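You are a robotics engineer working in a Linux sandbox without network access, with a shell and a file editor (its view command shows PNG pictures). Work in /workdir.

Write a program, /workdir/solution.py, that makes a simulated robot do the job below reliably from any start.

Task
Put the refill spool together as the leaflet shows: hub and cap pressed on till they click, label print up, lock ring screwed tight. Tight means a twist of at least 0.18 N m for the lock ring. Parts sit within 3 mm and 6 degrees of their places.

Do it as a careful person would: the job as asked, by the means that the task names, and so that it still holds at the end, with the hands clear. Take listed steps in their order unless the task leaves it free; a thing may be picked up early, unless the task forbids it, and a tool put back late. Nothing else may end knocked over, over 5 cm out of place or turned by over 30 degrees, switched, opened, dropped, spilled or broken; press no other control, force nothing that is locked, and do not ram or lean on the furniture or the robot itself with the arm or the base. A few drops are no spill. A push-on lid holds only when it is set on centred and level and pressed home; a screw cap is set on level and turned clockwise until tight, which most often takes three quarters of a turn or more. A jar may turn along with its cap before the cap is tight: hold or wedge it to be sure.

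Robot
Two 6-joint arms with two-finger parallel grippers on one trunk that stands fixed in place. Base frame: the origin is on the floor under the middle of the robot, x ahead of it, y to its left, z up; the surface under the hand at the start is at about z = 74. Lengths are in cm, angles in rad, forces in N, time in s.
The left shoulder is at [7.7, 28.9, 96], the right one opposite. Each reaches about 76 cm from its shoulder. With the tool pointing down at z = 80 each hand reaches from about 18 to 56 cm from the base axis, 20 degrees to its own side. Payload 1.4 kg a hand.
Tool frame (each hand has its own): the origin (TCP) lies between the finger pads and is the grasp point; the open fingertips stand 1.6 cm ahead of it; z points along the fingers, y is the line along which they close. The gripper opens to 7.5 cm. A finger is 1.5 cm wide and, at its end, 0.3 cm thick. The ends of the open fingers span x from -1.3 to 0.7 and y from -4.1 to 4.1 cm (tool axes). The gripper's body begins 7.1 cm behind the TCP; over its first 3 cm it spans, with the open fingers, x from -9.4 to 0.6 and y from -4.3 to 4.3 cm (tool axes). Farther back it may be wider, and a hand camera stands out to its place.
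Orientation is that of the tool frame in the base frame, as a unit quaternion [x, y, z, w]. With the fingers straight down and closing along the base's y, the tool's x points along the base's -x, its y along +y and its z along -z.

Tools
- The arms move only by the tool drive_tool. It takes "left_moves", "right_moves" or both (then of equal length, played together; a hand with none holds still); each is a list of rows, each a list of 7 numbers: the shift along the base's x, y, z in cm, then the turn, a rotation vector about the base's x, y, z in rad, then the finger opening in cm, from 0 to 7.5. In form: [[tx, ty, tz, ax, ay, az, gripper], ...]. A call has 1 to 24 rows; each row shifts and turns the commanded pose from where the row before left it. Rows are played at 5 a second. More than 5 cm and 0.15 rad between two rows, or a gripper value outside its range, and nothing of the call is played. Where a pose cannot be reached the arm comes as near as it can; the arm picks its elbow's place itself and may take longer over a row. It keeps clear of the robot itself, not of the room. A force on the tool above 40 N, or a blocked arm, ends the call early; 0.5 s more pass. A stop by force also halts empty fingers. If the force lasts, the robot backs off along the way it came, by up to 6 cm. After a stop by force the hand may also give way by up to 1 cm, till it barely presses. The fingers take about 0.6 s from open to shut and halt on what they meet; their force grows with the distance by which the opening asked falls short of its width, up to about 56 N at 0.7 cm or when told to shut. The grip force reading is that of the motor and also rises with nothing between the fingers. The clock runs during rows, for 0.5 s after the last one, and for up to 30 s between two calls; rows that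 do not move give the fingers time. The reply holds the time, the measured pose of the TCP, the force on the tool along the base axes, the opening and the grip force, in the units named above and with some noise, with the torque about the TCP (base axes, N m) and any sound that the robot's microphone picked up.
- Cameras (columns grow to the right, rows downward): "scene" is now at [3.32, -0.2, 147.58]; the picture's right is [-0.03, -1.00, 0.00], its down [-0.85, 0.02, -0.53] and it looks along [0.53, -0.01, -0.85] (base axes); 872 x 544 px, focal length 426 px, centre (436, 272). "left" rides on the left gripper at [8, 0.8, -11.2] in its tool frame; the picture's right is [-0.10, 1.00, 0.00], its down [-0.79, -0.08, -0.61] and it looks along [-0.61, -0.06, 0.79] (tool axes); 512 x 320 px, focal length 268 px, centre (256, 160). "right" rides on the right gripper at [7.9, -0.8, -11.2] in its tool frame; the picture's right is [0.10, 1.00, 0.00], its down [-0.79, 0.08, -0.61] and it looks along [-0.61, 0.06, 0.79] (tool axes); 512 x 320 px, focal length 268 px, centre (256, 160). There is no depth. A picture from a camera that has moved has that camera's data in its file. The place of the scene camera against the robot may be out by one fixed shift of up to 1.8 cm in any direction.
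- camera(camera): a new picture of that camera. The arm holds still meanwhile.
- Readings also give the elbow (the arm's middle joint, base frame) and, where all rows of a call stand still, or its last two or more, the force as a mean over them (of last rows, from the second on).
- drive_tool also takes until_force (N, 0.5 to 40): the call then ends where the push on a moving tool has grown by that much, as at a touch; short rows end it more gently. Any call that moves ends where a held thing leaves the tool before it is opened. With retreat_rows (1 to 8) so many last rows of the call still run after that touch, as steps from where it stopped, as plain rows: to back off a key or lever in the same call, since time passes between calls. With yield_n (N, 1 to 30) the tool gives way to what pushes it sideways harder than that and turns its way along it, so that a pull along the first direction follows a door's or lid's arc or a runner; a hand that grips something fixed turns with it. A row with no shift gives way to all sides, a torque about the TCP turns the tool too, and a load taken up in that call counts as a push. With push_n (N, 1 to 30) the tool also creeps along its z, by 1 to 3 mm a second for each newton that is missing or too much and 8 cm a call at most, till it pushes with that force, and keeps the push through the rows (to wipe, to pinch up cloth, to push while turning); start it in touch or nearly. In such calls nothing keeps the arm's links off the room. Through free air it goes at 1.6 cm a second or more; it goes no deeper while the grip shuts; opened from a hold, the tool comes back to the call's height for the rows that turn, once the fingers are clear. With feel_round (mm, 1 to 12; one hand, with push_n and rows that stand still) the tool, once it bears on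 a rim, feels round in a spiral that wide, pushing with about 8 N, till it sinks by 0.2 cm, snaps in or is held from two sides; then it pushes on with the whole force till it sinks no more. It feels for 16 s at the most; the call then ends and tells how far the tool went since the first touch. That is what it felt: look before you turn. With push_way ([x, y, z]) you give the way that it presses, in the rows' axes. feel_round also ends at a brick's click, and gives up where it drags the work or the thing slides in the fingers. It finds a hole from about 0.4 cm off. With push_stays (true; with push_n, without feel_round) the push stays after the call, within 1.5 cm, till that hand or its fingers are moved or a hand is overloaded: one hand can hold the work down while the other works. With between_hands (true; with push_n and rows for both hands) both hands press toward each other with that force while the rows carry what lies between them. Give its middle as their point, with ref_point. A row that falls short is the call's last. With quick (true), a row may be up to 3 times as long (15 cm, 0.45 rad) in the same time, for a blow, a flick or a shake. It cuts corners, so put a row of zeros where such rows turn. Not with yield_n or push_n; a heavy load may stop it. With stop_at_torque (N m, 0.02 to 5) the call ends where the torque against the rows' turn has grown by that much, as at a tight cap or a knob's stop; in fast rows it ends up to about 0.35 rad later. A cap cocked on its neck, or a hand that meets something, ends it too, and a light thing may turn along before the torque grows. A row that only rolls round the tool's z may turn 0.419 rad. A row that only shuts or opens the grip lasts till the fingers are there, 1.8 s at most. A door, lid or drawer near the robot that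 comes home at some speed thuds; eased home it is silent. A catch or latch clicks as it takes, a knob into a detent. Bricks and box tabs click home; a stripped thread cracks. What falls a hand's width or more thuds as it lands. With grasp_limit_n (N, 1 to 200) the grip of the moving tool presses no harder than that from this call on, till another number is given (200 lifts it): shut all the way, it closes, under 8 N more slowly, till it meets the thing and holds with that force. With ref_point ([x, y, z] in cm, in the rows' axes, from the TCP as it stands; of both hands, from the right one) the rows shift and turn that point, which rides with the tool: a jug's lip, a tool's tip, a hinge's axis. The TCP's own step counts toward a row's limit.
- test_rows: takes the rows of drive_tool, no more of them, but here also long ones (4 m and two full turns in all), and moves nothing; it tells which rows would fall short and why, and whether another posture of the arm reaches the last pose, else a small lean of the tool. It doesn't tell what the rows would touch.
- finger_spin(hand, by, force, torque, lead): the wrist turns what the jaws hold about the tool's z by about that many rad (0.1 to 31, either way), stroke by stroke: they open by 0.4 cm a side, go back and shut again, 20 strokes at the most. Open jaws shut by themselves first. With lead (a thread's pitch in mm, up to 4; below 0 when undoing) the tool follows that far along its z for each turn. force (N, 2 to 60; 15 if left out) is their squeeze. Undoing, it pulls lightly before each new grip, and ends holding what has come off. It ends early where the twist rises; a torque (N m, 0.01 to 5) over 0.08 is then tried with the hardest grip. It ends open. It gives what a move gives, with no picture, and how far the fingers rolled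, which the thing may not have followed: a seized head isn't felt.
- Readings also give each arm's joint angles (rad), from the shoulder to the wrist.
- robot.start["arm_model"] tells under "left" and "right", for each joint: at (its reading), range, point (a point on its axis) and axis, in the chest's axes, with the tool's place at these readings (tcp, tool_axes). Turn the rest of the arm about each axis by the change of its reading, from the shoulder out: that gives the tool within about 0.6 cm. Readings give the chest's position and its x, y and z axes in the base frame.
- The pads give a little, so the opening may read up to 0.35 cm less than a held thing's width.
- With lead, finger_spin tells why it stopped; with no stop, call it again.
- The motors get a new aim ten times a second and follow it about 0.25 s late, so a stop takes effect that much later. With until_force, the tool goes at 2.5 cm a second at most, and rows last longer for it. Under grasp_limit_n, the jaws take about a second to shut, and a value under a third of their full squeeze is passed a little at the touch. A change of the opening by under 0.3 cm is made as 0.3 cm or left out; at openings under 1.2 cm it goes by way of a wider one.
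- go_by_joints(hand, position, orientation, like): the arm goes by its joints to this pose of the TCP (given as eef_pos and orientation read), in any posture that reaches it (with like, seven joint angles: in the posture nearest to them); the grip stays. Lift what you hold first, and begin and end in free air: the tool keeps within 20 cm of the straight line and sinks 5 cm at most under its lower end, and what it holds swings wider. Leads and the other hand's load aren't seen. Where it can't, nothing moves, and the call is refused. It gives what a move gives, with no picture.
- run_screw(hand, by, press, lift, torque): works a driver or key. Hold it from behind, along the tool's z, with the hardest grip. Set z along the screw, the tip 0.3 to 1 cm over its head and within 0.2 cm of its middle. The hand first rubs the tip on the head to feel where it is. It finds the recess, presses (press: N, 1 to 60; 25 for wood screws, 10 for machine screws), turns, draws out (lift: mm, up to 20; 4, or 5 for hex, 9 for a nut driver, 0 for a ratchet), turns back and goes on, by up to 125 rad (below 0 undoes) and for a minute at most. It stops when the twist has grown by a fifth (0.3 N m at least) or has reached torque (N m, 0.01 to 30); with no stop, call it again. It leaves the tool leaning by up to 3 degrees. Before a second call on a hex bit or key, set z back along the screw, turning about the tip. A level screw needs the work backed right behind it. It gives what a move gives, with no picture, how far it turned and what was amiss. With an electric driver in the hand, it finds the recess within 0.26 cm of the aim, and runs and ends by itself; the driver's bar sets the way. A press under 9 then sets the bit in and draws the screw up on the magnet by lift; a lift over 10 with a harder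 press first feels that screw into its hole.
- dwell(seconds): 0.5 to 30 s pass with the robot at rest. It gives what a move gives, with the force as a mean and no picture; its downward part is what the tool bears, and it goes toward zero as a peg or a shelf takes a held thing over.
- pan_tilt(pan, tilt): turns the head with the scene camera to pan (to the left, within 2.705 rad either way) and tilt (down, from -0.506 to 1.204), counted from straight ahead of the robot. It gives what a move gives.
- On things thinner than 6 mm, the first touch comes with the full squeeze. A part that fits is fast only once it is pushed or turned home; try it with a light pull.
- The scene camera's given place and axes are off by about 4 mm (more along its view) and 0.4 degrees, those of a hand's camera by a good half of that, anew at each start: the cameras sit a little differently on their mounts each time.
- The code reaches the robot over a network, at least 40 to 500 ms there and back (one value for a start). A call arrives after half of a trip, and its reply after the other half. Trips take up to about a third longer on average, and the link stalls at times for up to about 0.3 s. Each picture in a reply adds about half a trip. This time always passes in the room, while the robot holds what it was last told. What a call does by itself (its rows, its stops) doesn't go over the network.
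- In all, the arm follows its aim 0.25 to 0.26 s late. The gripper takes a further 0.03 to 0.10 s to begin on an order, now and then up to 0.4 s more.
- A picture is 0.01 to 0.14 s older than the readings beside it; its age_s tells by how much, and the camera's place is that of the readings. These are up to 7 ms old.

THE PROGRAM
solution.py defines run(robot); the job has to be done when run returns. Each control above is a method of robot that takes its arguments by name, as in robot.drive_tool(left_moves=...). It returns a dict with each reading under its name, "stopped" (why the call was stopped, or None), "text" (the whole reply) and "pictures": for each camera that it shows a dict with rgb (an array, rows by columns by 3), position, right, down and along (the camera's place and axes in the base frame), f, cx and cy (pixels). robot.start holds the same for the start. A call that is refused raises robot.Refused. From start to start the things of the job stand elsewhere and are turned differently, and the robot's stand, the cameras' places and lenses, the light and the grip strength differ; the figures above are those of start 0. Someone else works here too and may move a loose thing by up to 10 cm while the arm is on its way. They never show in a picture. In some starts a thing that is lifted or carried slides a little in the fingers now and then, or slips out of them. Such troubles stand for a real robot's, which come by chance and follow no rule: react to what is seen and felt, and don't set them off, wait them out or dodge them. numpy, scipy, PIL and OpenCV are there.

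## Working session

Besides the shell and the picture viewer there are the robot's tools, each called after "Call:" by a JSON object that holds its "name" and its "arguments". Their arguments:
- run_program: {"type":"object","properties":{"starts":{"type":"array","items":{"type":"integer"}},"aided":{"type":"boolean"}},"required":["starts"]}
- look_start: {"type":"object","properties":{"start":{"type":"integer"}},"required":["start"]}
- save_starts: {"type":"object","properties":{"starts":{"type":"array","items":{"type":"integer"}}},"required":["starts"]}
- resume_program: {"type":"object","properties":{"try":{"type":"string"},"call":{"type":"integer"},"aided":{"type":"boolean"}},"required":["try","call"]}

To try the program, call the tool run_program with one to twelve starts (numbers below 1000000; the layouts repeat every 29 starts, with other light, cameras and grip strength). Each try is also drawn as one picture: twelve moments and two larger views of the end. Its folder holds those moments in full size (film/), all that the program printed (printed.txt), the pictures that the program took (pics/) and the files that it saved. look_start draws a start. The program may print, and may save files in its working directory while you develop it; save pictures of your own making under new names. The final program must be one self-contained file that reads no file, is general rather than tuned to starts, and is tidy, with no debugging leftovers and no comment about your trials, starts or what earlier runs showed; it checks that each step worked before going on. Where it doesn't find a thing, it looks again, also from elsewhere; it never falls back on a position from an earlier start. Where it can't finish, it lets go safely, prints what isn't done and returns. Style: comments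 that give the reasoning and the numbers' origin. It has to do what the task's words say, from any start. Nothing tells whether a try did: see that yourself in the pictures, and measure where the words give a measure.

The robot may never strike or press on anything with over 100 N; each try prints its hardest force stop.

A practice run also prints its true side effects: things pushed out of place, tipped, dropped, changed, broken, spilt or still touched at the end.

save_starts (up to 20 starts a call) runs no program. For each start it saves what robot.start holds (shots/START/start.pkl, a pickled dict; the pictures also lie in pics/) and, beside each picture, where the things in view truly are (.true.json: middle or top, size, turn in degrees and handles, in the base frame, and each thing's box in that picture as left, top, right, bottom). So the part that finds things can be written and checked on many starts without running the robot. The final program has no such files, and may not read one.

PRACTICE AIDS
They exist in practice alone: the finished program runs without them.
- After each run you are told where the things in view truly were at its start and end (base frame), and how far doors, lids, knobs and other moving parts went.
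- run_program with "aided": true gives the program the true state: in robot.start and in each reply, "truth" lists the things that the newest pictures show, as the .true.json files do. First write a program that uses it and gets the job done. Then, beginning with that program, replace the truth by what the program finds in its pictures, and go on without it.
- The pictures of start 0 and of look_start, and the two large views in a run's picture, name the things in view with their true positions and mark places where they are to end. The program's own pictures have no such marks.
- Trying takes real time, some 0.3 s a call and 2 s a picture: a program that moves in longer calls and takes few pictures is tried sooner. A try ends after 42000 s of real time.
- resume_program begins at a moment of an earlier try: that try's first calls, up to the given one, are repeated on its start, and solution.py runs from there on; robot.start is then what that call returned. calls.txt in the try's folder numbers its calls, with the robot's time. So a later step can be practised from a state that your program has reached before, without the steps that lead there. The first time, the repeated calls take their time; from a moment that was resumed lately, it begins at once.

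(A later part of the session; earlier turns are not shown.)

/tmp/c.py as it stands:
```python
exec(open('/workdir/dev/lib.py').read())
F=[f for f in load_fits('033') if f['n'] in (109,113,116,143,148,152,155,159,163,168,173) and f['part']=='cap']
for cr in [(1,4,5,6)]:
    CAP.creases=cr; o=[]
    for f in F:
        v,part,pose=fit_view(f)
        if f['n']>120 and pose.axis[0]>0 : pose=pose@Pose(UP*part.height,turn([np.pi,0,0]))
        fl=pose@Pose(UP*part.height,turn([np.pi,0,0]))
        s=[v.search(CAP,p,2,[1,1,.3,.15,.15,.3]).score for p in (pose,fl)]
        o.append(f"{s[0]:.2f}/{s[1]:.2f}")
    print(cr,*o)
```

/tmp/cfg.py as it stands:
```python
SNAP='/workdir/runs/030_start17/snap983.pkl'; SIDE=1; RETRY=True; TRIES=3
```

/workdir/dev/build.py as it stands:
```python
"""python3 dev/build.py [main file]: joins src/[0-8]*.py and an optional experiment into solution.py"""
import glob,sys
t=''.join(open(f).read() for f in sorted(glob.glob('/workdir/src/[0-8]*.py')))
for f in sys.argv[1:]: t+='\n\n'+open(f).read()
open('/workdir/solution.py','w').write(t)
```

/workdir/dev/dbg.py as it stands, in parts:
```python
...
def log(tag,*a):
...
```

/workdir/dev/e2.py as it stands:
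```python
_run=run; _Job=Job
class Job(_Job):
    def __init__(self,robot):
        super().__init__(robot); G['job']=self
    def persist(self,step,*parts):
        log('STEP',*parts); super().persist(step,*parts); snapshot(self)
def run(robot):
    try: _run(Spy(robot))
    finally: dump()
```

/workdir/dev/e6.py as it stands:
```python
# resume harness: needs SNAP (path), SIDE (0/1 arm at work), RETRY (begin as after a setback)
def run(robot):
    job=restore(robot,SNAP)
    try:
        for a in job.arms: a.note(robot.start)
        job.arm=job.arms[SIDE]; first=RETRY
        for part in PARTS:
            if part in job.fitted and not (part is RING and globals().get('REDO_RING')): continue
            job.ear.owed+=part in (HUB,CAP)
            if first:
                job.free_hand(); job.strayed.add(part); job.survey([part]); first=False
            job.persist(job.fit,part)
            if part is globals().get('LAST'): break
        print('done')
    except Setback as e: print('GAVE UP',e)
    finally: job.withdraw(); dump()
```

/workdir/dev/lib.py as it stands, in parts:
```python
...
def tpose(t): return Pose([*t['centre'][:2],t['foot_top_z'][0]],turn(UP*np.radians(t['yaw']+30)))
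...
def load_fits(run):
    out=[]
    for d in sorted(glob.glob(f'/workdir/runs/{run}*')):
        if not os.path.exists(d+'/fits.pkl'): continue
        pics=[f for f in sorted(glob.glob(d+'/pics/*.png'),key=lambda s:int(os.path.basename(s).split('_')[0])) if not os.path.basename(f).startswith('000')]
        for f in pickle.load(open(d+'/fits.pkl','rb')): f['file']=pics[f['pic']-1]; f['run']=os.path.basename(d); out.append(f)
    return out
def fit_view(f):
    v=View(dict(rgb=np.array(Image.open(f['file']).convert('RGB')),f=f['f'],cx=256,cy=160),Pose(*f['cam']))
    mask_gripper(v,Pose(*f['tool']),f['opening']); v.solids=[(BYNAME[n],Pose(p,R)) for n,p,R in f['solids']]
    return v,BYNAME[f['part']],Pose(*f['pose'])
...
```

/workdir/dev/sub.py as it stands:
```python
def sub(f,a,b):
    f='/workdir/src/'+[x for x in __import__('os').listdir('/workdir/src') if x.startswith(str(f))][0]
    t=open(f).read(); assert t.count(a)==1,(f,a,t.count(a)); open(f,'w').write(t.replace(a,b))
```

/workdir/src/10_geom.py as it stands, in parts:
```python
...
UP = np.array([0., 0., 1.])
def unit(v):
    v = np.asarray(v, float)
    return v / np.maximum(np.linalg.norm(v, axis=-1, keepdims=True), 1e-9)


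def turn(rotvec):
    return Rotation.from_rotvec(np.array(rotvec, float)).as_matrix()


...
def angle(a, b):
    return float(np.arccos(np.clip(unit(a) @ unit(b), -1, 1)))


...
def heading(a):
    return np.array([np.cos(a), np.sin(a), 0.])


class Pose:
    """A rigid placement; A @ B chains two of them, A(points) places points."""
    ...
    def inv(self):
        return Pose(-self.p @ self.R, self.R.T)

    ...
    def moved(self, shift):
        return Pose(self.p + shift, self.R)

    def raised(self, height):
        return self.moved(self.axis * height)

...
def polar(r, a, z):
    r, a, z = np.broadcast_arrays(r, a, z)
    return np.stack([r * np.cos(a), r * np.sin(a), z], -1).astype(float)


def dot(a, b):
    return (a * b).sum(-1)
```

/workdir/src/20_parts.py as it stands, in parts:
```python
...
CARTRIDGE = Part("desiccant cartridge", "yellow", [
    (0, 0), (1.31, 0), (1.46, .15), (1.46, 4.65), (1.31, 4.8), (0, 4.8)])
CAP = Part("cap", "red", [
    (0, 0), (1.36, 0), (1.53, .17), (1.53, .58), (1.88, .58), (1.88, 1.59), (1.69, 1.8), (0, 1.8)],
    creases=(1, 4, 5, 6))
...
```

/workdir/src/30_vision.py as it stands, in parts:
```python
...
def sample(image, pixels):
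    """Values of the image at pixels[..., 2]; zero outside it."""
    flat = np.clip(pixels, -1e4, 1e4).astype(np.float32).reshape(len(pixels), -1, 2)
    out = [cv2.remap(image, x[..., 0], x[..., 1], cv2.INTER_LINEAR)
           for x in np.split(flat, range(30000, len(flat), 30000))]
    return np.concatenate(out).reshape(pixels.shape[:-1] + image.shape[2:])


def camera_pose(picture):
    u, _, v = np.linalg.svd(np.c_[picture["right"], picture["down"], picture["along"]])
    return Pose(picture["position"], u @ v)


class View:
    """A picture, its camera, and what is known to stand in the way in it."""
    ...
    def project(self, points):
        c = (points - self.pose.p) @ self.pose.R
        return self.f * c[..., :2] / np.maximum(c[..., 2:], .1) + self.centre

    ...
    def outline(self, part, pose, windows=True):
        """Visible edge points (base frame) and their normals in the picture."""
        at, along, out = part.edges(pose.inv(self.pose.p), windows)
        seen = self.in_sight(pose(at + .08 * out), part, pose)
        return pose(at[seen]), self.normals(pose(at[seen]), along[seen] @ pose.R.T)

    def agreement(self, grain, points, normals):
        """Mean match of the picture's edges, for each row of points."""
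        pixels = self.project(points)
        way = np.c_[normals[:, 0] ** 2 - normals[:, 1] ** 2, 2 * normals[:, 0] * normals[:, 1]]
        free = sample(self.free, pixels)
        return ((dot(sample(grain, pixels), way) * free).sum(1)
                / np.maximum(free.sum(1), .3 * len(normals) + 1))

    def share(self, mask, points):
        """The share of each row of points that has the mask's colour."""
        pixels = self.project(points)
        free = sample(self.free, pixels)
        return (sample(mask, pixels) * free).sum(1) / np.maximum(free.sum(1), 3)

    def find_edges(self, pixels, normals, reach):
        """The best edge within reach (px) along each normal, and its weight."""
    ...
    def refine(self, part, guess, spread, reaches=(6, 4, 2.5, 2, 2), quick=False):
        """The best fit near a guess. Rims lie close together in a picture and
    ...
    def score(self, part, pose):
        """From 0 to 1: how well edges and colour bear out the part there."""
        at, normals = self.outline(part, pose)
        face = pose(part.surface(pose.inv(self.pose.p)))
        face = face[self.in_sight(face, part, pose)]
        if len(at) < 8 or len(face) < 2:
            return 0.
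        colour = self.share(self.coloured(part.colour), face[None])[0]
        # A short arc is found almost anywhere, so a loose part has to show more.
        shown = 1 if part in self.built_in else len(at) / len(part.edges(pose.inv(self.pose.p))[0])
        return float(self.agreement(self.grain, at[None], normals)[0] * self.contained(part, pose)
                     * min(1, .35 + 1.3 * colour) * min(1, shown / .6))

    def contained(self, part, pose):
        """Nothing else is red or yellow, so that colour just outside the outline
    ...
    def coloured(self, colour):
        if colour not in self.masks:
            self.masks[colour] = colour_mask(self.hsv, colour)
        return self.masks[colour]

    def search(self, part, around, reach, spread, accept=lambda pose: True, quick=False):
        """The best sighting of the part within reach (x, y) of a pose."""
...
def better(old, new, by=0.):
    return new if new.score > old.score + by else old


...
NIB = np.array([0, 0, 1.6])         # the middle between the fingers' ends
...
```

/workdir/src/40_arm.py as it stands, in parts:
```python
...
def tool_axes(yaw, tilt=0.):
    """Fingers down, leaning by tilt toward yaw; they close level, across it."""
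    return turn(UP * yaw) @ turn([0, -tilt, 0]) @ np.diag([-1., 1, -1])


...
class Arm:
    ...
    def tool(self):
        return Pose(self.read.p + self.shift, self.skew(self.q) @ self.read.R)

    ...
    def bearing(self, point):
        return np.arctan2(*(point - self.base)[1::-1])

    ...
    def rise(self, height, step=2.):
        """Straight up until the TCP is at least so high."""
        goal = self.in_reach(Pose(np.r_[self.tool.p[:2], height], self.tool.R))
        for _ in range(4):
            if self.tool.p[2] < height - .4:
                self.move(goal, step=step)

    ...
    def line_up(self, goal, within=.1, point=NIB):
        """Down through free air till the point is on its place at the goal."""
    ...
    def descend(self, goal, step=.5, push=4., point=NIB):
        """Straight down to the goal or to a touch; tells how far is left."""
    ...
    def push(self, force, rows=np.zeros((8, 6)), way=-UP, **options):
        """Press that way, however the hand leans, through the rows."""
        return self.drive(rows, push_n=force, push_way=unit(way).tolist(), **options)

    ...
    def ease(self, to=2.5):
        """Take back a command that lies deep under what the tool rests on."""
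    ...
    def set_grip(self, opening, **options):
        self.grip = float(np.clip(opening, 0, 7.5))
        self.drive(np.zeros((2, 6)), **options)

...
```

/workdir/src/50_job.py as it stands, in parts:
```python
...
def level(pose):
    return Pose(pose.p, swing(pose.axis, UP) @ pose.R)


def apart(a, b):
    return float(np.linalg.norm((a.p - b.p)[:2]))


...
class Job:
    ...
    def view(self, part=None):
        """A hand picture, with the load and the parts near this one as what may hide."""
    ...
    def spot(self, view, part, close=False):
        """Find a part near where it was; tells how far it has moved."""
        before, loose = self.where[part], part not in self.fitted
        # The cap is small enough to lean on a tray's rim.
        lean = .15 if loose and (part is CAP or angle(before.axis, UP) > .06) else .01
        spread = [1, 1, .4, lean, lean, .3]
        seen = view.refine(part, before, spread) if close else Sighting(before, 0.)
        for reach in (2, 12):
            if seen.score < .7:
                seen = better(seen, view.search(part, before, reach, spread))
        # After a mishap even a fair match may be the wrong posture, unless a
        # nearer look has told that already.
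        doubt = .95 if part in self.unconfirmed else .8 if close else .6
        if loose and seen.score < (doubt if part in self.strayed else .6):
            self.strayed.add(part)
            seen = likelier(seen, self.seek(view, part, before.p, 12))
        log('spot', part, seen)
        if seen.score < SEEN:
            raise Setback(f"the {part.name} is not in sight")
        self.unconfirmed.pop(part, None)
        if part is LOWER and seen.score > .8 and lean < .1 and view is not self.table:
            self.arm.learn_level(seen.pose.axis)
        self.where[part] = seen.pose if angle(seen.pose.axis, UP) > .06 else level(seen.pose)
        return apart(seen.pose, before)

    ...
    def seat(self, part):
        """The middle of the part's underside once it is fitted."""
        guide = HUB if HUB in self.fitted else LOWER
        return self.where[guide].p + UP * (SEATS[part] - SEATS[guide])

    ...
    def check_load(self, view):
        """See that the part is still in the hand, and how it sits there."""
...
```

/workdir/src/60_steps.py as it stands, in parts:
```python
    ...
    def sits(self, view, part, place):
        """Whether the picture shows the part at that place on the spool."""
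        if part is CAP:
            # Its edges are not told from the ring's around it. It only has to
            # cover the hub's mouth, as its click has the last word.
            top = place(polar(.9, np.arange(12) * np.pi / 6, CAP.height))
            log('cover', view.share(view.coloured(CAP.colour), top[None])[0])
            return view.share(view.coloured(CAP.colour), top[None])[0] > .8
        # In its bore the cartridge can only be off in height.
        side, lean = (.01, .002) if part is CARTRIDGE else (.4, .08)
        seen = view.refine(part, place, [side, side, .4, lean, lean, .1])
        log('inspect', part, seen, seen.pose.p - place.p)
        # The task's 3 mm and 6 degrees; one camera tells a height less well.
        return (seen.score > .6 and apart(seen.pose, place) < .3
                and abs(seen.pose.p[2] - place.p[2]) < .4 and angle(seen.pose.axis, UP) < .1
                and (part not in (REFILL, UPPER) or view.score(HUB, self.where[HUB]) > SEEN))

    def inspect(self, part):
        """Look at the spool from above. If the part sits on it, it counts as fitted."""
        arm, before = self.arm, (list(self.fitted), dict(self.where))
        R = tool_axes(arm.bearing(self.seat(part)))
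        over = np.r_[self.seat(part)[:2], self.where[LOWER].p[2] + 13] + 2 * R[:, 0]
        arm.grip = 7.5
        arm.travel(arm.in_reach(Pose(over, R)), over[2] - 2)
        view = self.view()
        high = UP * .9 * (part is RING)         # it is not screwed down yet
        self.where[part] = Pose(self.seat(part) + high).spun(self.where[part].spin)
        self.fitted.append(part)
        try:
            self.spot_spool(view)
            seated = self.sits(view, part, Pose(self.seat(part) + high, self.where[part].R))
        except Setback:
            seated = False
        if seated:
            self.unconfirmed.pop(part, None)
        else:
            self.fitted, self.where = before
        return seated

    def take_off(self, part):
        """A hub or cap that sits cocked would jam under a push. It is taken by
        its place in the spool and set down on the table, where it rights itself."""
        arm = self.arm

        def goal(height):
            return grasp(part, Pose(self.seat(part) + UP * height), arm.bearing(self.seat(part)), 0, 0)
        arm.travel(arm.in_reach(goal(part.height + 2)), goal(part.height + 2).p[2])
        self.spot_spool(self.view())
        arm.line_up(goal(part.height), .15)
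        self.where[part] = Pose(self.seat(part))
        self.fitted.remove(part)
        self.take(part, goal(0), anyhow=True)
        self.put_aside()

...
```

View /tmp/z.png

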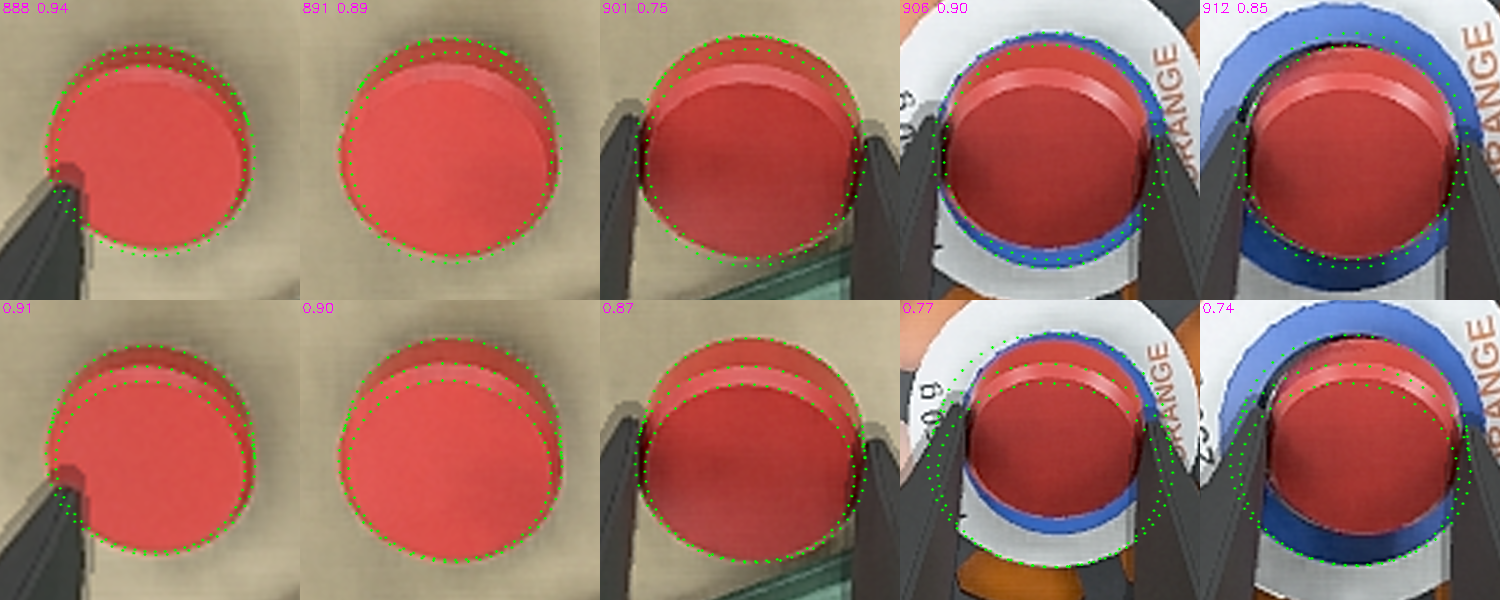

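```bash
cd /workdir && cat > /tmp/c4.py <<'E'
exec(open('/workdir/dev/lib.py').read())
F=[f for r in ('027','028','030','034') for f in load_fits(r) if f['part']=='cap' and f['tag']=='spot' and f['score']>.5 and f['truth']['cap']['tilt']<40 and f['truth']['cap']['centre'][2]<77]
def sharp(v,part,pose):
    at,n=v.outline(part,pose); px=v.project(at); e,w=v.find_edges(px,n,2); free=sample(v.free,px[None])[0]>.99
    return (np.exp(-.5*(dot(e-px,n)/.6)**2)*(w>0))[free].mean()
def filled(v,part,pose):
    px=v.project(v.outline(part,pose)[0]); c=v.project(pose.raised(part.height/2).p)
    q=(px+2.5*unit(c-px))[None]; fr=sample(v.free,q)
    return (sample(v.coloured(part.colour),q)*fr).sum()/fr.sum()
for f in F:
    v,part,pose=fit_view(f)
    u=v.search(CAP,level(pose),1.5,[1,1,.4,.01,.01,.3])
    opts=[v.search(CAP,Pose(pose.p,turn(heading(a)*.22)),1.5,[1,1,.4,.15,.15,.3],quick=True) for a in np.arange(6)*np.pi/3]
    opts=[o for o in opts if angle(o.pose.axis,UP)>.12] or opts
    l=max(opts,key=lambda s:s.score); l2=max(opts,key=lambda s:s.score*sharp(v,CAP,s.pose))
    D=lambda s:f"{s.score:.2f} sh{sharp(v,CAP,s.pose):.2f} fi{filled(v,CAP,s.pose):.2f} t{np.degrees(angle(s.pose.axis,UP)):4.1f}"
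    print(f['run'][:3]+'_'+f['run'][9:],f['n'],'true',f['truth']['cap']['tilt'],'was',round(np.degrees(angle(pose.axis,UP))),'| U',D(u),'| L',D(l),'| L2',D(l2))
E
python3 /tmp/c4.py
```

```text
027_0 691 true 0 was 1 | U 0.91 sh0.84 fi1.00 t 0.2 | L 0.94 sh0.60 fi1.00 t13.5 | L2 0.94 sh0.61 fi1.00 t13.6
027_0 694 true 0 was 1 | U 0.91 sh0.80 fi0.99 t 0.3 | L 0.86 sh0.55 fi1.00 t12.1 | L2 0.86 sh0.56 fi1.00 t12.1
027_2 521 true 0 was 1 | U 0.95 sh0.91 fi1.00 t 0.3 | L 0.84 sh0.55 fi1.00 t12.0 | L2 0.84 sh0.55 fi1.00 t12.0
027_2 526 true 0 was 1 | U 0.95 sh0.91 fi1.00 t 0.3 | L 0.86 sh0.55 fi1.00 t10.9 | L2 0.86 sh0.55 fi1.00 t10.9
027_2 529 true 0 was 1 | U 0.89 sh0.87 fi1.00 t 0.2 | L 0.69 sh0.52 fi0.94 t 7.4 | L2 0.69 sh0.52 fi0.94 t 7.4
027_3 536 true 12 was 11 | U 0.69 sh0.44 fi0.93 t 0.2 | L 0.87 sh0.86 fi0.99 t11.9 | L2 0.87 sh0.87 fi1.00 t11.9
027_3 539 true 12 was 11 | U 0.52 sh0.39 fi0.75 t 0.4 | L 0.82 sh0.86 fi0.89 t12.0 | L2 0.82 sh0.87 fi0.89 t12.0
027_5 584 true 0 was 1 | U 0.94 sh0.79 fi1.00 t 0.1 | L 0.95 sh0.56 fi1.00 t12.5 | L2 0.95 sh0.61 fi1.00 t12.7
027_5 588 true 0 was 1 | U 0.94 sh0.87 fi1.00 t 0.3 | L 0.89 sh0.56 fi1.00 t11.7 | L2 0.89 sh0.57 fi1.00 t12.1
027_5 591 true 0 was 1 | U 0.91 sh0.88 fi0.98 t 0.4 | L 0.78 sh0.51 fi0.72 t28.2 | L2 0.78 sh0.51 fi0.72 t28.2
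027_6 503 true 0 was 2 | U 0.96 sh0.85 fi1.00 t 0.4 | L 0.92 sh0.58 fi1.00 t13.5 | L2 0.92 sh0.58 fi1.00 t13.5
027_6 506 true 0 was 2 | U 0.91 sh0.88 fi1.00 t 0.6 | L 0.82 sh0.54 fi1.00 t10.7 | L2 0.82 sh0.54 fi1.00 t10.7
028_7 707 true 0 was 1 | U 0.93 sh0.80 fi1.00 t 0.3 | L 0.93 sh0.61 fi1.00 t13.6 | L2 0.93 sh0.61 fi1.00 t13.6
028_7 710 true 0 was 12 | U 0.91 sh0.86 fi0.99 t 0.2 | L 0.86 sh0.58 fi1.00 t12.5 | L2 0.85 sh0.60 fi1.00 t12.4
028_7 901 true 0 was 3 | U 0.84 sh0.73 fi1.00 t 0.4 | L 0.84 sh0.78 fi1.00 t 2.5 | L2 0.84 sh0.78 fi1.00 t 4.2
028_7 910 true 0 was 2 | U 0.92 sh0.82 fi1.00 t 0.7 | L 0.90 sh0.59 fi1.00 t14.1 | L2 0.87 sh0.62 fi1.00 t13.2
028_7 914 true 0 was 2 | U 0.93 sh0.81 fi0.99 t 0.6 | L 0.89 sh0.53 fi1.00 t13.7 | L2 0.88 sh0.54 fi1.00 t14.1
028_8 722 true 4 was 4 | U 0.92 sh0.78 fi1.00 t 1.1 | L 0.86 sh0.56 fi1.00 t16.2 | L2 0.86 sh0.56 fi1.00 t16.2
028_8 725 true 4 was 3 | U 0.90 sh0.77 fi1.00 t 1.4 | L 0.76 sh0.54 fi0.98 t12.5 | L2 0.76 sh0.54 fi0.98 t12.5
030_10 756 true 12 was 12 | U 0.69 sh0.49 fi1.00 t 0.4 | L 0.82 sh0.86 fi1.00 t11.8 | L2 0.82 sh0.87 fi1.00 t11.8
030_10 763 true 12 was 12 | U 0.45 sh0.37 fi0.82 t 0.3 | L 0.76 sh0.87 fi0.95 t11.8 | L2 0.76 sh0.87 fi0.95 t11.8
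030_10 800 true 0 was 0 | U 0.87 sh0.90 fi1.00 t 0.3 | L 0.87 sh0.91 fi1.00 t 0.4 | L2 0.87 sh0.92 fi1.00 t 0.4
030_10 806 true 0 was 15 | U 0.91 sh0.76 fi1.00 t 0.4 | L 0.94 sh0.56 fi1.00 t15.2 | L2 0.94 sh0.56 fi1.00 t15.2
030_10 810 true 0 was 12 | U 0.88 sh0.85 fi1.00 t 0.6 | L 0.89 sh0.59 fi1.00 t12.2 | L2 0.89 sh0.59 fi1.00 t12.2
030_10 813 true 0 was 28 | U 0.89 sh0.88 fi1.00 t 0.5 | L 0.84 sh0.56 fi1.00 t 9.6 | L2 0.83 sh0.56 fi1.00 t 9.6
030_10 818 true 0 was 13 | U 0.94 sh0.76 fi1.00 t 0.4 | L 0.94 sh0.79 fi1.00 t 2.3 | L2 0.94 sh0.79 fi1.00 t 2.3
030_10 823 true 0 was 4 | U 0.91 sh0.74 fi1.00 t 0.9 | L 0.92 sh0.55 fi1.00 t 9.8 | L2 0.92 sh0.60 fi1.00 t 9.4
030_10 826 true 0 was 19 | U 0.87 sh0.78 fi1.00 t 0.1 | L 0.83 sh0.46 fi0.91 t20.1 | L2 0.79 sh0.50 fi0.95 t 8.0
030_10 830 true 0 was 15 | U 0.91 sh0.77 fi1.00 t 0.3 | L 0.93 sh0.57 fi1.00 t14.4 | L2 0.93 sh0.57 fi1.00 t14.4
030_10 833 true 0 was 16 | U 0.91 sh0.79 fi1.00 t 0.1 | L 0.84 sh0.51 fi1.00 t11.5 | L2 0.84 sh0.51 fi1.00 t11.7
030_11 616 true 0 was 1 | U 0.89 sh0.82 fi1.00 t 0.3 | L 0.89 sh0.81 fi1.00 t 0.8 | L2 0.89 sh0.82 fi1.00 t 0.7
030_11 619 true 0 was 0 | U 0.88 sh0.85 fi1.00 t 0.2 | L 0.75 sh0.49 fi0.68 t23.2 | L2 0.74 sh0.50 fi0.99 t 9.3
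030_12 579 true 0 was 2 | U 0.92 sh0.78 fi1.00 t 0.3 | L 0.93 sh0.64 fi1.00 t12.4 | L2 0.93 sh0.64 fi1.00 t12.4
030_12 583 true 0 was 1 | U 0.90 sh0.84 fi0.96 t 0.3 | L 0.84 sh0.60 fi0.94 t10.6 | L2 0.84 sh0.60 fi0.94 t10.6
030_12 587 true 0 was 1 | U 0.88 sh0.88 fi0.94 t 0.5 | L 0.76 sh0.64 fi0.88 t 8.1 | L2 0.76 sh0.64 fi0.88 t 7.9
030_13 587 true 0 was 1 | U 0.88 sh0.88 fi1.00 t 0.2 | L 0.88 sh0.90 fi1.00 t 0.6 | L2 0.88 sh0.90 fi1.00 t 0.5
030_13 591 true 0 was 0 | U 0.88 sh0.88 fi1.00 t 0.3 | L 0.88 sh0.89 fi1.00 t 0.4 | L2 0.88 sh0.89 fi1.00 t 0.4
030_14 971 true 0 was 1 | U 0.93 sh0.82 fi1.00 t 0.3 | L 0.88 sh0.51 fi1.00 t12.3 | L2 0.88 sh0.52 fi1.00 t12.1
030_14 975 true 0 was 1 | U 0.87 sh0.84 fi1.00 t 0.3 | L 0.79 sh0.53 fi0.98 t 8.6 | L2 0.79 sh0.53 fi0.98 t 8.6
030_15 688 true 0 was 1 | U 0.86 sh0.81 fi0.88 t 0.2 | L 0.76 sh0.59 fi0.90 t 7.4 | L2 0.76 sh0.59 fi0.90 t 7.4
030_15 693 true 0 was 2 | U 0.75 sh0.76 fi1.00 t 0.4 | L 0.69 sh0.58 fi1.00 t11.9 | L2 0.68 sh0.63 fi1.00 t11.5
030_15 790 true 0 was 70 | U 0.85 sh0.86 fi1.00 t 0.4 | L 0.85 sh0.86 fi1.00 t 1.2 | L2 0.85 sh0.86 fi1.00 t 1.2
030_15 889 true 0 was 69 | U 0.85 sh0.86 fi1.00 t 0.3 | L 0.85 sh0.88 fi1.00 t 1.2 | L2 0.85 sh0.88 fi1.00 t 1.1
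030_16 703 true 0 was 2 | U 0.91 sh0.86 fi0.99 t 0.6 | L 0.91 sh0.88 fi1.00 t 1.6 | L2 0.91 sh0.88 fi1.00 t 1.8
030_16 709 true 0 was 2 | U 0.85 sh0.87 fi0.95 t 1.3 | L 0.85 sh0.88 fi0.95 t 1.9 | L2 0.85 sh0.89 fi0.95 t 1.9
030_17 988 true 0 was 1 | U 0.93 sh0.91 fi1.00 t 0.4 | L 0.93 sh0.92 fi1.00 t 0.8 | L2 0.92 sh0.92 fi1.00 t 0.8
030_17 991 true 0 was 1 | U 0.93 sh0.90 fi1.00 t 0.7 | L 0.93 sh0.91 fi1.00 t 1.1 | L2 0.93 sh0.91 fi1.00 t 1.1
030_19 518 true 0 was 2 | U 0.94 sh0.85 fi1.00 t 0.5 | L 0.88 sh0.53 fi1.00 t12.6 | L2 0.88 sh0.54 fi1.00 t13.0
030_19 523 true 0 was 1 | U 0.89 sh0.83 fi1.00 t 0.5 | L 0.82 sh0.51 fi0.99 t 9.4 | L2 0.82 sh0.51 fi0.99 t 9.4
034_20 597 true 0 was 20 | U 0.91 sh0.77 fi1.00 t 0.1 | L 0.97 sh0.58 fi1.00 t19.9 | L2 0.97 sh0.58 fi1.00 t19.7
034_20 602 true 0 was 31 | U 0.90 sh0.83 fi1.00 t 0.3 | L 0.92 sh0.52 fi1.00 t33.1 | L2 0.88 sh0.58 fi1.00 t12.0
034_20 605 true 0 was 46 | U 0.91 sh0.82 fi1.00 t 0.2 | L 0.83 sh0.46 fi0.89 t21.4 | L2 0.83 sh0.50 fi1.00 t 8.9
034_20 609 true 0 was 35 | U 0.88 sh0.77 fi1.00 t 0.3 | L 0.92 sh0.47 fi0.99 t34.1 | L2 0.89 sh0.56 fi1.00 t12.1
034_20 613 true 0 was 31 | U 0.83 sh0.83 fi1.00 t 0.4 | L 0.73 sh0.46 fi1.00 t 8.5 | L2 0.73 sh0.46 fi1.00 t 8.5
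034_21 550 true 0 was 1 | U 0.89 sh0.79 fi1.00 t 0.1 | L 0.85 sh0.48 fi1.00 t12.7 | L2 0.84 sh0.49 fi1.00 t12.4
034_21 553 true 0 was 0 | U 0.90 sh0.82 fi1.00 t 0.1 | L 0.76 sh0.49 fi0.96 t 9.2 | L2 0.76 sh0.50 fi0.96 t 9.1
034_22 546 true 0 was 1 | U 0.92 sh0.81 fi1.00 t 0.2 | L 0.96 sh0.61 fi1.00 t13.5 | L2 0.96 sh0.62 fi1.00 t13.3
034_22 553 true 0 was 0 | U 0.93 sh0.80 fi1.00 t 0.1 | L 0.90 sh0.53 fi1.00 t13.2 | L2 0.89 sh0.55 fi1.00 t13.3
034_23 584 true 12 was 12 | U 0.88 sh0.62 fi1.00 t 0.2 | L 0.89 sh0.87 fi1.00 t11.9 | L2 0.89 sh0.88 fi1.00 t11.9
034_23 591 true 12 was 12 | U 0.80 sh0.54 fi0.98 t 0.5 | L 0.91 sh0.87 fi1.00 t12.3 | L2 0.91 sh0.87 fi1.00 t12.3
034_24 591 true 4 was 4 | U 0.91 sh0.71 fi1.00 t 1.0 | L 0.88 sh0.50 fi1.00 t16.7 | L2 0.88 sh0.50 fi1.00 t16.7
034_24 594 true 4 was 4 | U 0.84 sh0.71 fi1.00 t 1.2 | L 0.76 sh0.54 fi0.86 t 9.8 | L2 0.72 sh0.57 fi0.89 t10.8
034_25 741 true 0 was 2 | U 0.92 sh0.84 fi1.00 t 0.6 | L 0.84 sh0.51 fi1.00 t11.0 | L2 0.84 sh0.51 fi1.00 t11.0
034_25 745 true 0 was 1 | U 0.88 sh0.86 fi1.00 t 0.7 | L 0.77 sh0.36 fi0.71 t29.8 | L2 0.77 sh0.36 fi0.71 t29.8
034_25 763 true 0 was 2 | U 0.91 sh0.83 fi1.00 t 0.6 | L 0.88 sh0.55 fi1.00 t11.9 | L2 0.88 sh0.56 fi1.00 t12.0
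034_25 767 true 0 was 1 | U 0.91 sh0.89 fi1.00 t 0.8 | L 0.79 sh0.51 fi0.99 t 9.5 | L2 0.79 sh0.51 fi0.99 t 9.5
034_26 888 true 0 was 13 | U 0.91 sh0.81 fi1.00 t 0.2 | L 0.95 sh0.58 fi1.00 t12.1 | L2 0.94 sh0.61 fi1.00 t11.8
034_26 891 true 0 was 21 | U 0.90 sh0.81 fi1.00 t 0.1 | L 0.92 sh0.55 fi1.00 t12.0 | L2 0.91 sh0.55 fi1.00 t12.1
034_26 1038 true 0 was 1 | U 0.96 sh0.90 fi1.00 t 0.1 | L 0.82 sh0.58 fi1.00 t12.7 | L2 0.82 sh0.58 fi1.00 t12.7
034_26 1047 true 0 was 2 | U 0.93 sh0.78 fi0.99 t 0.6 | L 0.92 sh0.62 fi0.99 t17.1 | L2 0.92 sh0.63 fi0.99 t16.2
034_26 1050 true 0 was 1 | U 0.87 sh0.75 fi0.99 t 0.3 | L 0.70 sh0.47 fi0.99 t25.5 | L2 0.70 sh0.47 fi0.99 t25.5
034_26 1057 true 0 was 0 | U 0.93 sh0.77 fi1.00 t 0.1 | L 0.94 sh0.61 fi1.00 t13.1 | L2 0.94 sh0.61 fi1.00 t13.1
034_26 1060 true 0 was 0 | U 0.93 sh0.84 fi0.97 t 0.1 | L 0.90 sh0.53 fi0.97 t12.3 | L2 0.88 sh0.55 fi0.92 t20.2
034_28 616 true 0 was 0 | U 0.92 sh0.83 fi1.00 t 0.0 | L 0.93 sh0.57 fi1.00 t11.9 | L2 0.93 sh0.57 fi1.00 t11.9
034_28 619 true 0 was 0 | U 0.92 sh0.79 fi1.00 t 0.1 | L 0.90 sh0.51 fi1.00 t12.9 | L2 0.90 sh0.51 fi1.00 t12.9
```

```bash
cd /workdir && cat > /tmp/c5.py <<'E'
exec(open('/workdir/dev/lib.py').read())
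from collections import defaultdict
F=[f for r in ('034',) for f in load_fits(r) if f['score']>.45]
def sharp(v,part,pose):
    at,n=v.outline(part,pose)
    if len(at)<8: return np.nan
    px=v.project(at); e,w=v.find_edges(px,n,2); free=sample(v.free,px[None])[0]>.99
    return (np.exp(-.5*(dot(e-px,n)/.6)**2)*(w>0))[free].mean()
def filled(v,part,pose):
    px=v.project(v.outline(part,pose)[0]); c=v.project(pose.raised(part.height/2).p)
    if len(px)<8: return np.nan
    q=(px+2.5*unit(c-px))[None]; fr=sample(v.free,q)
    return (sample(v.coloured(part.colour),q)*fr).sum()/fr.sum()
D=defaultdict(list); low=[]
for f in F:
    if f['tag']=='spot' and f['part']=='upper flange' and f['n']%3: continue
    v,part,pose=fit_view(f)
    if abs(v.score(part,pose)-f['score'])>.05 and f['tag'] not in ('neck','through','inspect'): continue
    D[f['tag'],f['part']].append((f['score'],sharp(v,part,pose),filled(v,part,pose)))
    if part in(CAP,CARTRIDGE) and f['tag']=='load' and (D[f['tag'],f['part']][-1][2]<.85 or D[f['tag'],f['part']][-1][1]<.6): low.append((f['run'],f['n'],f['part'][:3],*np.round(D[f['tag'],f['part']][-1],2).tolist()))
for k,a in sorted(D.items()):
    a=np.array(a); print(f"{k[0]:8s}{k[1][:10]:11s}{len(a):4d}",*[np.nanpercentile(a[:,i],[0,10,50,90]).round(2) for i in range(3 if k[1][:3] in('cap','des') else 2)])
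for l in low: print(*l)
E
python3 /tmp/c5.py 2>&1 | grep -v Warn
```

```text
calib   lower flan   36 [0.84 0.84 0.86 0.88] [0.78 0.79 0.83 0.86]
inspect desiccant     9 [0.85 0.89 0.94 0.95] [0.6  0.64 0.76 0.85] [0.22 0.77 1.   1.  ]
inspect hub           9 [0.85 0.85 0.86 0.88] [0.69 0.7  0.76 0.81]
inspect label ring    9 [0.97 0.97 0.98 0.98] [0.95 0.95 0.96 0.97]
inspect lock ring     9 [0.92 0.93 0.95 0.95] [0.73 0.75 0.79 0.84]
inspect refill        9 [0.93 0.94 0.94 0.95] [0.77 0.79 0.83 0.84]
inspect upper flan    9 [0.89 0.89 0.91 0.94] [0.77 0.8  0.82 0.83]
load    cap          43 [0.67 0.71 0.78 0.92] [0.42 0.49 0.75 0.8 ] [0.49 0.71 1.   1.  ]
load    desiccant    39 [0.74 0.81 0.86 0.95] [0.68 0.72 0.84 0.89] [0.43 0.61 0.83 1.  ]
load    hub          36 [0.8  0.81 0.87 0.9 ] [0.65 0.65 0.68 0.73]
load    label ring   38 [0.91 0.92 0.96 0.97] [0.74 0.77 0.8  0.84]
load    lock ring    36 [0.83 0.85 0.89 0.93] [0.67 0.72 0.79 0.83]
load    lower flan   18 [0.84 0.84 0.87 0.89] [0.71 0.74 0.79 0.83]
load    refill       38 [0.82 0.89 0.92 0.94] [0.42 0.7  0.78 0.82]
load    upper flan   38 [0.62 0.85 0.92 0.94] [0.5  0.7  0.8  0.85]
neck    hub         282 [0.58 0.71 0.84 0.91] [0.41 0.53 0.67 0.78]
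ring    lock ring   103 [0.89 0.93 0.94 0.95] [0.73 0.77 0.8  0.84]
spot    cap          26 [0.71 0.87 0.92 0.94] [0.36 0.51 0.81 0.87] [0.74 0.98 1.   1.  ]
spot    desiccant    55 [0.55 0.76 0.9  0.96] [0.4  0.6  0.74 0.92] [0.14 0.28 0.72 1.  ]
spot    hub          18 [0.75 0.76 0.79 0.82] [0.61 0.69 0.72 0.78]
spot    label ring   21 [0.96 0.97 0.98 0.99] [0.8  0.83 0.86 0.91]
spot    lock ring    18 [0.93 0.94 0.95 0.96] [0.83 0.85 0.88 0.91]
spot    lower flan   66 [0.83 0.85 0.93 0.96] [0.72 0.8  0.86 0.9 ]
spot    refill       38 [0.77 0.88 0.94 0.95] [0.67 0.76 0.85 0.9 ]
spot    upper flan  103 [0.7  0.84 0.88 0.92] [0.49 0.78 0.83 0.87]
through hub          54 [0.49 0.58 0.77 0.91] [0.42 0.5  0.61 0.73]
034_start20 557 des 0.94 0.89 0.65
034_start20 561 des 0.86 0.87 0.68
034_start20 564 des 0.91 0.88 0.71
034_start20 568 des 0.9 0.86 0.83
034_start20 629 cap 0.8 0.67 0.83
034_start21 527 des 0.92 0.83 0.73
034_start22 562 cap 0.87 0.48 1.0
034_start22 566 cap 0.84 0.46 0.94
034_start22 569 cap 0.78 0.47 0.91
034_start22 575 cap 0.91 0.5 0.76
034_start22 596 cap 0.93 0.55 0.68
034_start23 552 des 0.92 0.84 0.66
034_start23 556 des 0.8 0.81 0.65
034_start23 559 des 0.81 0.86 0.61
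034_start23 562 des 0.74 0.87 0.57
034_start25 708 des 0.91 0.91 0.73
034_start25 712 des 0.83 0.88 0.81
034_start25 715 des 0.84 0.89 0.8
034_start25 719 des 0.87 0.89 0.79
034_start26 901 cap 0.75 0.52 0.98
034_start26 906 cap 0.9 0.56 0.49
034_start26 912 cap 0.85 0.48 0.65
034_start26 923 cap 0.85 0.42 0.66
034_start26 937 cap 0.94 0.67 0.78
034_start26 959 cap 0.93 0.58 0.96
034_start26 973 cap 0.94 0.54 0.7
034_start26 1004 cap 0.9 0.55 0.78
034_start27 591 des 0.9 0.93 0.62
034_start27 596 des 0.75 0.87 0.62
034_start27 598 des 0.81 0.87 0.55
034_start27 601 des 0.81 0.86 0.49
034_start27 826 des 0.95 0.68 0.71
034_start27 830 des 0.93 0.78 0.82
034_start27 834 des 0.98 0.81 0.43
```

```bash
cd /workdir && cp -r src /tmp/src_bak5 && cat > /tmp/p.py <<'E'
exec(open('dev/sub.py').read())
sub(30,"""        return float(self.agreement(self.grain, at[None], normals)[0] * self.contained(part, pose)
                     * min(1, .35 + 1.3 * colour) * min(1, shown / .6))
""","""        # The cap's rims lie so close that a leaning fit can take one for the next.
        exact = self.exactness(at, normals) / .75 if part is CAP else 1
        return float(self.agreement(self.grain, at[None], normals)[0] * self.contained(part, pose)
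                     * min(1, .35 + 1.3 * colour) * min(1, shown / .6) * min(1, exact))

    def exactness(self, at, normals):
        \"\"\"The share of an outline that is within about 0.6 px of an edge.\"\"\"
        pixels = self.project(at)
        edge, weight = self.find_edges(pixels, normals, 2)
        near = np.exp(-.5 * (dot(edge - pixels, normals) / .6) ** 2) * (weight > 0)
        return near.sum() / max(sample(self.free, pixels[None]).sum(), 1)
""")
sub(50,"""        for reach in (2, 12):
            if seen.score < .7:
                seen = better(seen, view.search(part, before, reach, spread))
""","""        # The two arms may differ by 1.5 cm as to the height of the same thing.
        for reach, higher in product((2, 12), (0,) if loose else (0, 1, -1)):
            if seen.score < .7:
                seen = better(seen, view.search(part, before.moved(UP * higher), reach, spread))
""")
sub(60,"""        if part is CAP:
            # Its edges are not told from the ring's around it. It only has to
            # cover the hub's mouth, as its click has the last word.
            top = place(polar(.9, np.arange(12) * np.pi / 6, CAP.height))
            log('cover', view.share(view.coloured(CAP.colour), top[None])[0])
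            return view.share(view.coloured(CAP.colour), top[None])[0] > .8
        # In its bore the cartridge can only be off in height.
        side, lean = (.01, .002) if part is CARTRIDGE else (.4, .08)
        seen = view.refine(part, place, [side, side, .4, lean, lean, .1])
""","""        if part in (CARTRIDGE, CAP):
            # Their edges are not told from those around them. They only have to
            # fill the hub's mouth, as the fingertips have the last word.
            top = place(polar(.8, np.arange(12) * np.pi / 6, part.height))
            log('cover', view.share(view.coloured(part.colour), top[None])[0])
            return view.share(view.coloured(part.colour), top[None])[0] > .7
        seen = view.refine(part, place, [.4, .4, .4, .08, .08, .1])
""")
sub(60,"""Pose(self.seat(part) + high, self.where[part].R))
""","""Pose(self.seat(part) + high, self.where[part].R))
            seated = seated and (part is not CARTRIDGE or self.tamp())
""")
sub(60,"""    def take_off(self, part):
""","""    def tamp(self):
        \"\"\"The cartridge may hang askew in the bore, so shut fingertips follow it
        down. Tells whether they get as far as its top should be.\"\"\"
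        arm = self.arm
        R = tool_axes(arm.bearing(self.seat(CARTRIDGE)))
        goal = Pose(self.seat(CARTRIDGE) + UP * CARTRIDGE.height - R @ NIB, R)
        arm.set_grip(0, grasp_limit_n=20)
        arm.line_up(goal.moved(UP * 5), .2)
        left = arm.descend(goal, .8)
        log('state', left)
        for force in (10, 20):
            if .4 < left < 3.3:     # higher up it is not in the bore, but lies on the ring
                arm.push(force)
                left = (arm.tool(NIB) - goal(NIB))[2]
                log('state', left)
        arm.ease()
        arm.rise(goal.p[2] + 6, 1.5)
        arm.grip = 7.5
        return left <= .4

    def take_off(self, part):
""")
sub(60,"""        except Setback:
            seated = False
        if seated:
            self.unconfirmed.pop(part, None)
        else:
            self.fitted, self.where = before
        return seated
""","""        except Setback:
            seated = False
        if seated:
            self.unconfirmed.pop(part, None)
        else:
            self.fitted, self.where = before
        return seated
""")
E
python3 /tmp/p.py; sed -i 's/for cr in .*/for cr in [(1,4,5,6)]:/' /tmp/c.py && python3 /tmp/c.py; cat > /tmp/c6.py <<'E'
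exec(open('/workdir/dev/lib.py').read())
# scene cap scores, and cartridge cover
import pickle
o=[]
for s in range(29):
    st=pickle.load(open(f'/workdir/shots/{s}/start.pkl','rb')); pic=st['pictures']['scene']; v=View(pic,camera_pose(pic))
    T=json.load(open(glob.glob(f'/workdir/shots/{s}/pics/*scene*.true.json')[0])); T=T if isinstance(T,list) else T.get('things',T)
    t=[t for t in T if t['name']=='hub cap']
    if not t: continue
    g=v.search(CAP,Pose([47,0,74.2]),(26,60),[1,1,.3,.01,.01,.3]); o.append(f"{g.score:.2f}/{apart(g.pose,tpose(t[0])):.1f}")
print(*o)
o=[]
for r in('027','030','034'):
  for f in load_fits(r):
    if f['tag']=='inspect' and f['part'][:3]=='des':
        v,part,pose=fit_view(f); hub=[Pose(p,R) for n,p,R in f['solids'] if n=='hub'][-1]
        top=hub(polar(.8,np.arange(12)*np.pi/6,part.height)); o.append(f"{v.share(v.coloured('yellow'),top[None])[0]:.2f}({f['truth'][part.name]['foot_top_z'][0]})")
print(*o)
E
python3 /tmp/c6.py
```

```text
(1, 4, 5, 6) 0.88/0.57 0.83/0.69 0.76/0.26 0.54/0.17 0.84/0.56 0.77/0.45 0.74/0.17 0.83/0.45 0.76/0.42 0.72/0.18 0.81/0.51
0.59/31.2 0.86/1.3 0.14/1.4 0.68/2.7 0.89/1.5 0.56/0.6 0.91/2.3 0.85/1.5 0.54/29.0 0.57/33.7 0.67/1.3 0.53/36.5 0.74/1.5 0.74/2.5 0.90/1.1 0.80/1.4 0.89/1.1 0.74/1.9 0.93/1.1 0.55/32.5 0.90/2.4 0.10/29.1 0.88/1.1 0.77/1.4 0.00/44.6 0.90/1.3 0.38/0.6 0.87/1.1 0.93/1.1
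1.00(74.4) 1.00(74.4) 1.00(74.4) 1.00(74.4) 1.00(74.4) 1.00(74.4) 1.00(74.4) 1.00(74.4) 1.00(74.4) 1.00(74.4) 1.00(74.4) 1.00(74.4) 1.00(74.4) 1.00(74.4) 1.00(74.4) 1.00(74.4) 1.00(74.4) 1.00(74.4) 1.00(74.4) 1.00(74.4) 1.00(74.4) 1.00(74.4) 1.00(74.4) 1.00(76.5) 1.00(76.5) 1.00(76.5) 1.00(76.5) 1.00(76.5) 1.00(76.5) 1.00(76.5) 1.00(74.4)
```

```bash
cd /workdir && cat > /tmp/p.py <<'E'
exec(open('dev/sub.py').read())
sub(30,"""        # The cap's rims lie so close that a leaning fit can take one for the next.
        exact = self.exactness(at, normals) / .75 if part is CAP else 1
""","""        # The cap's rims lie so close that a leaning fit can take one for the next.
        # From within 40 cm they are a pixel or more apart and can be told.
        near = np.linalg.norm(pose.p - self.pose.p) < 40
        exact = self.exactness(at, normals) / .75 if part is CAP and near else 1
""")
E
python3 /tmp/p.py; python3 /tmp/c6.py | head -1; cat > /tmp/c7.py <<'E'
exec(open('/workdir/dev/lib.py').read())
# replay of the held-cap fits from a correct first estimate
for run in ('034_start22','034_start26','034_start20'):
    F=[f for f in load_fits(run) if f['part']=='cap' and f['tag'] in('spot','load')]
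    k=[f['tag'] for f in F].index('load'); v,part,pose=fit_view(F[k-1])
    s=v.search(CAP,level(pose),2,[1,1,.4,.15,.15,.3]); print(run,'spot',round(s.score,2),np.degrees(angle(s.pose.axis,UP)).round(1))
    v,part,pose=fit_view(F[k]); s=v.search(CAP,level(pose),1.5,[1,1,.6,.01,.01,.3]); 
    class A: pass
    j=Job.__new__(Job); j.arm=A(); j.arm.opening=j.width=3.7; j.held=CAP; j.in_hand=Pose(*F[k]['tool']).inv@s.pose; h0=j.in_hand
    def log(tag,p,seen,d): print('  ',f['n'],round(seen.score,2),d.round(2),'total',(j.in_hand.p-h0.p).round(2),np.degrees(angle(j.in_hand.axis,h0.axis)).round(1))
    for f in F[k:k+5]:
        if f['tag']!='load': break
        v,part,pose=fit_view(f); j.arm.tool=Pose(*f['tool']); j.check_load(v)
E
python3 /tmp/c7.py; sed -n '/STEP cap/,$p' runs/034_start22/debug.txt | cut -c1-160 | grep -v "spot upper\|neck" | head -22
```

```text
0.71/31.2 0.87/1.3 0.20/1.4 0.68/2.7 0.89/1.5 0.64/0.6 0.91/2.3 0.85/1.5 0.63/29.0 0.63/33.2 0.74/1.3 0.62/36.5 0.75/1.5 0.78/2.6 0.93/1.1 0.80/1.4 0.89/1.1 0.80/1.9 0.93/1.1 0.69/32.5 0.90/2.4 0.16/29.1 0.90/1.1 0.78/1.4 0.00/44.6 0.90/1.3 0.43/0.6 0.93/1.1 0.93/1.1
034_start22 spot 0.93 0.3
   562 0.93 [ 0.   -0.01  0.  ] total [0. 0. 0.] 0.0
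   566 0.86 [ 0.02 -0.02 -0.04] total [ 0.   -0.01  0.  ] 0.3
   569 0.85 [-0.01  0.    0.01] total [ 0.01 -0.02 -0.02] 0.5
   575 0.78 [ 0.11  0.03 -0.15] total [ 0.   -0.02 -0.01] 0.4
   596 0.77 [ 0.03  0.02 -0.04] total [ 0.07 -0.   -0.11] 0.4
034_start26 spot 0.9 0.3
   901 0.87 [ 0.01  0.01 -0.01] total [0. 0. 0.] 0.0
   906 0.83 [ 0.04 -0.01 -0.  ] total [ 0.01  0.01 -0.01] 0.3
   912 0.89 [ 0.09 -0.08 -0.23] total [ 0.03  0.   -0.01] 0.6
   923 0.87 [ 0.05 -0.04 -0.16] total [ 0.08 -0.05 -0.15] 0.7
   937 0.84 [-0.26  0.04 -0.33] total [ 0.12 -0.07 -0.24] 1.6
034_start20 spot 0.83 0.6
   625 0.67 [-0.02 -0.02  0.02] total [0. 0. 0.] 0.0
   629 0.74 [-0.1  -0.01  0.11] total [-0.01 -0.01  0.01] 0.3
   634 0.73 [-0.02 -0.03  0.01] total [-0.07 -0.02  0.08] 1.0
   638 0.64 [-0.   -0.02 -0.01] total [-0.09 -0.03  0.08] 1.4
539 l STEP cap true [ 54.1 -31.6  74.4] t0
546 r spot cap true [ 54.1 -31.6  74.4] t0 s0.92 [ 52.62 -31.17  74.5 ] lean[0.23 0.83]
553 r spot cap true [ 54.1 -31.6  74.4] t0 s0.93 [ 52.62 -31.33  74.48] lean[-0.02  0.31]
555 r grasp [-1.54  0.   -1.  ]
558 r state [-0.16  0.06 -0.01] p[ 52.46 -31.27  77.17] F[-1.6 -0.4 -0.5] Tz 0.02 op 6.01 gf 0.1 
560 r shut p[ 52.63 -31.35  77.04] F[-1.7  0.9  0.4] Tz 0.0 op 3.62 gf 49.8 
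562 r load cap true [ 53.7 -31.6  76.6] t1 s0.87 [ 52.21 -31.63  76.61] lean[-0.42 12.94] [-0.05  0.03  0.14]
566 r load cap true [32.9  2.3 81.5] t13 s0.84 [31.53  2.29 82.84] lean[ 5.01 -2.43] [ 0.32  0.03 -0.3 ]
569 r load cap true [33.1  2.6 80.9] t8 s0.78 [31.68  2.5  82.07] lean[ 1.15 -0.08] [ 0.09 -0.   -0.11]
575 r load cap true [33.   2.5 79.7] t8 s0.91 [31.44  2.61 81.17] lean[ 3.28 -1.51] [ 0.27  0.05 -0.29]
584 r aim cap believed [0.01 0.08 1.16] true [ 0.1 -0.1  0.2] err 0.20 lean [0.59 0.41] t6
588 r state 0.68 p[32.71  2.52 82.55] F[-0.8 -0.3  5.2] Tz -0.04 op 3.62 gf 49.6 
596 r load cap true [33.3  2.5 79.9] t7 s0.93 [31.52  2.58 81.55] lean[4.84 0.48] [ 0.31 -0.06 -0.31]
605 r aim cap believed [-0.03  0.13  1.49] true [ 0.6 -0.3  0.3] err 0.76 lean [0.66 0.14] t9
605 r state 1.29 p[33.06  2.28 82.91] F[-1.7 -1.   6.4] Tz 0.02 op 3.62 gf 49.3 
613 r load cap true [33.9  2.1 79.7] t10 s0.90 [32.96  1.79 80.44] lean[-5.77  7.29] [-0.93 -0.03  0.92]
619 r aim cap believed [0.15 0.01 1.3 ] true [0.1 0.  1. ] err 0.05 lean [ 0.35 -0.04] t2
625 r state 0.12 p[32.74  2.32 82.56] F[-2.1 -2.   0.9] Tz -0.02 op 3.64 gf 49.9 
631 r cover 1.0
648 l press p[32.13  2.31 82.54] F[-1.3  1.6 10.7] Tz -0.01 op 0.0 gf 38.2 
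649 l press p[32.15  2.32 82.38] F[-0.2  0.5 18.9] Tz 0.0 op 0.0 gf 38.1 
650 HEARD snap
```

```bash
cd /workdir && ls runs/034_start27/snap*; echo "SNAP='/workdir/runs/034_start27/snap571.pkl'; SIDE=0; RETRY=True; TRIES=3" > /tmp/cfg.py; python3 dev/build.py dev/dbg.py dev/e2.py /tmp/cfg.py dev/e6.py
```

```text
runs/034_start27/snap108.pkl
runs/034_start27/snap156.pkl
runs/034_start27/snap24.pkl
runs/034_start27/snap251.pkl
runs/034_start27/snap334.pkl
runs/034_start27/snap571.pkl
runs/034_start27/snap61.pkl
```

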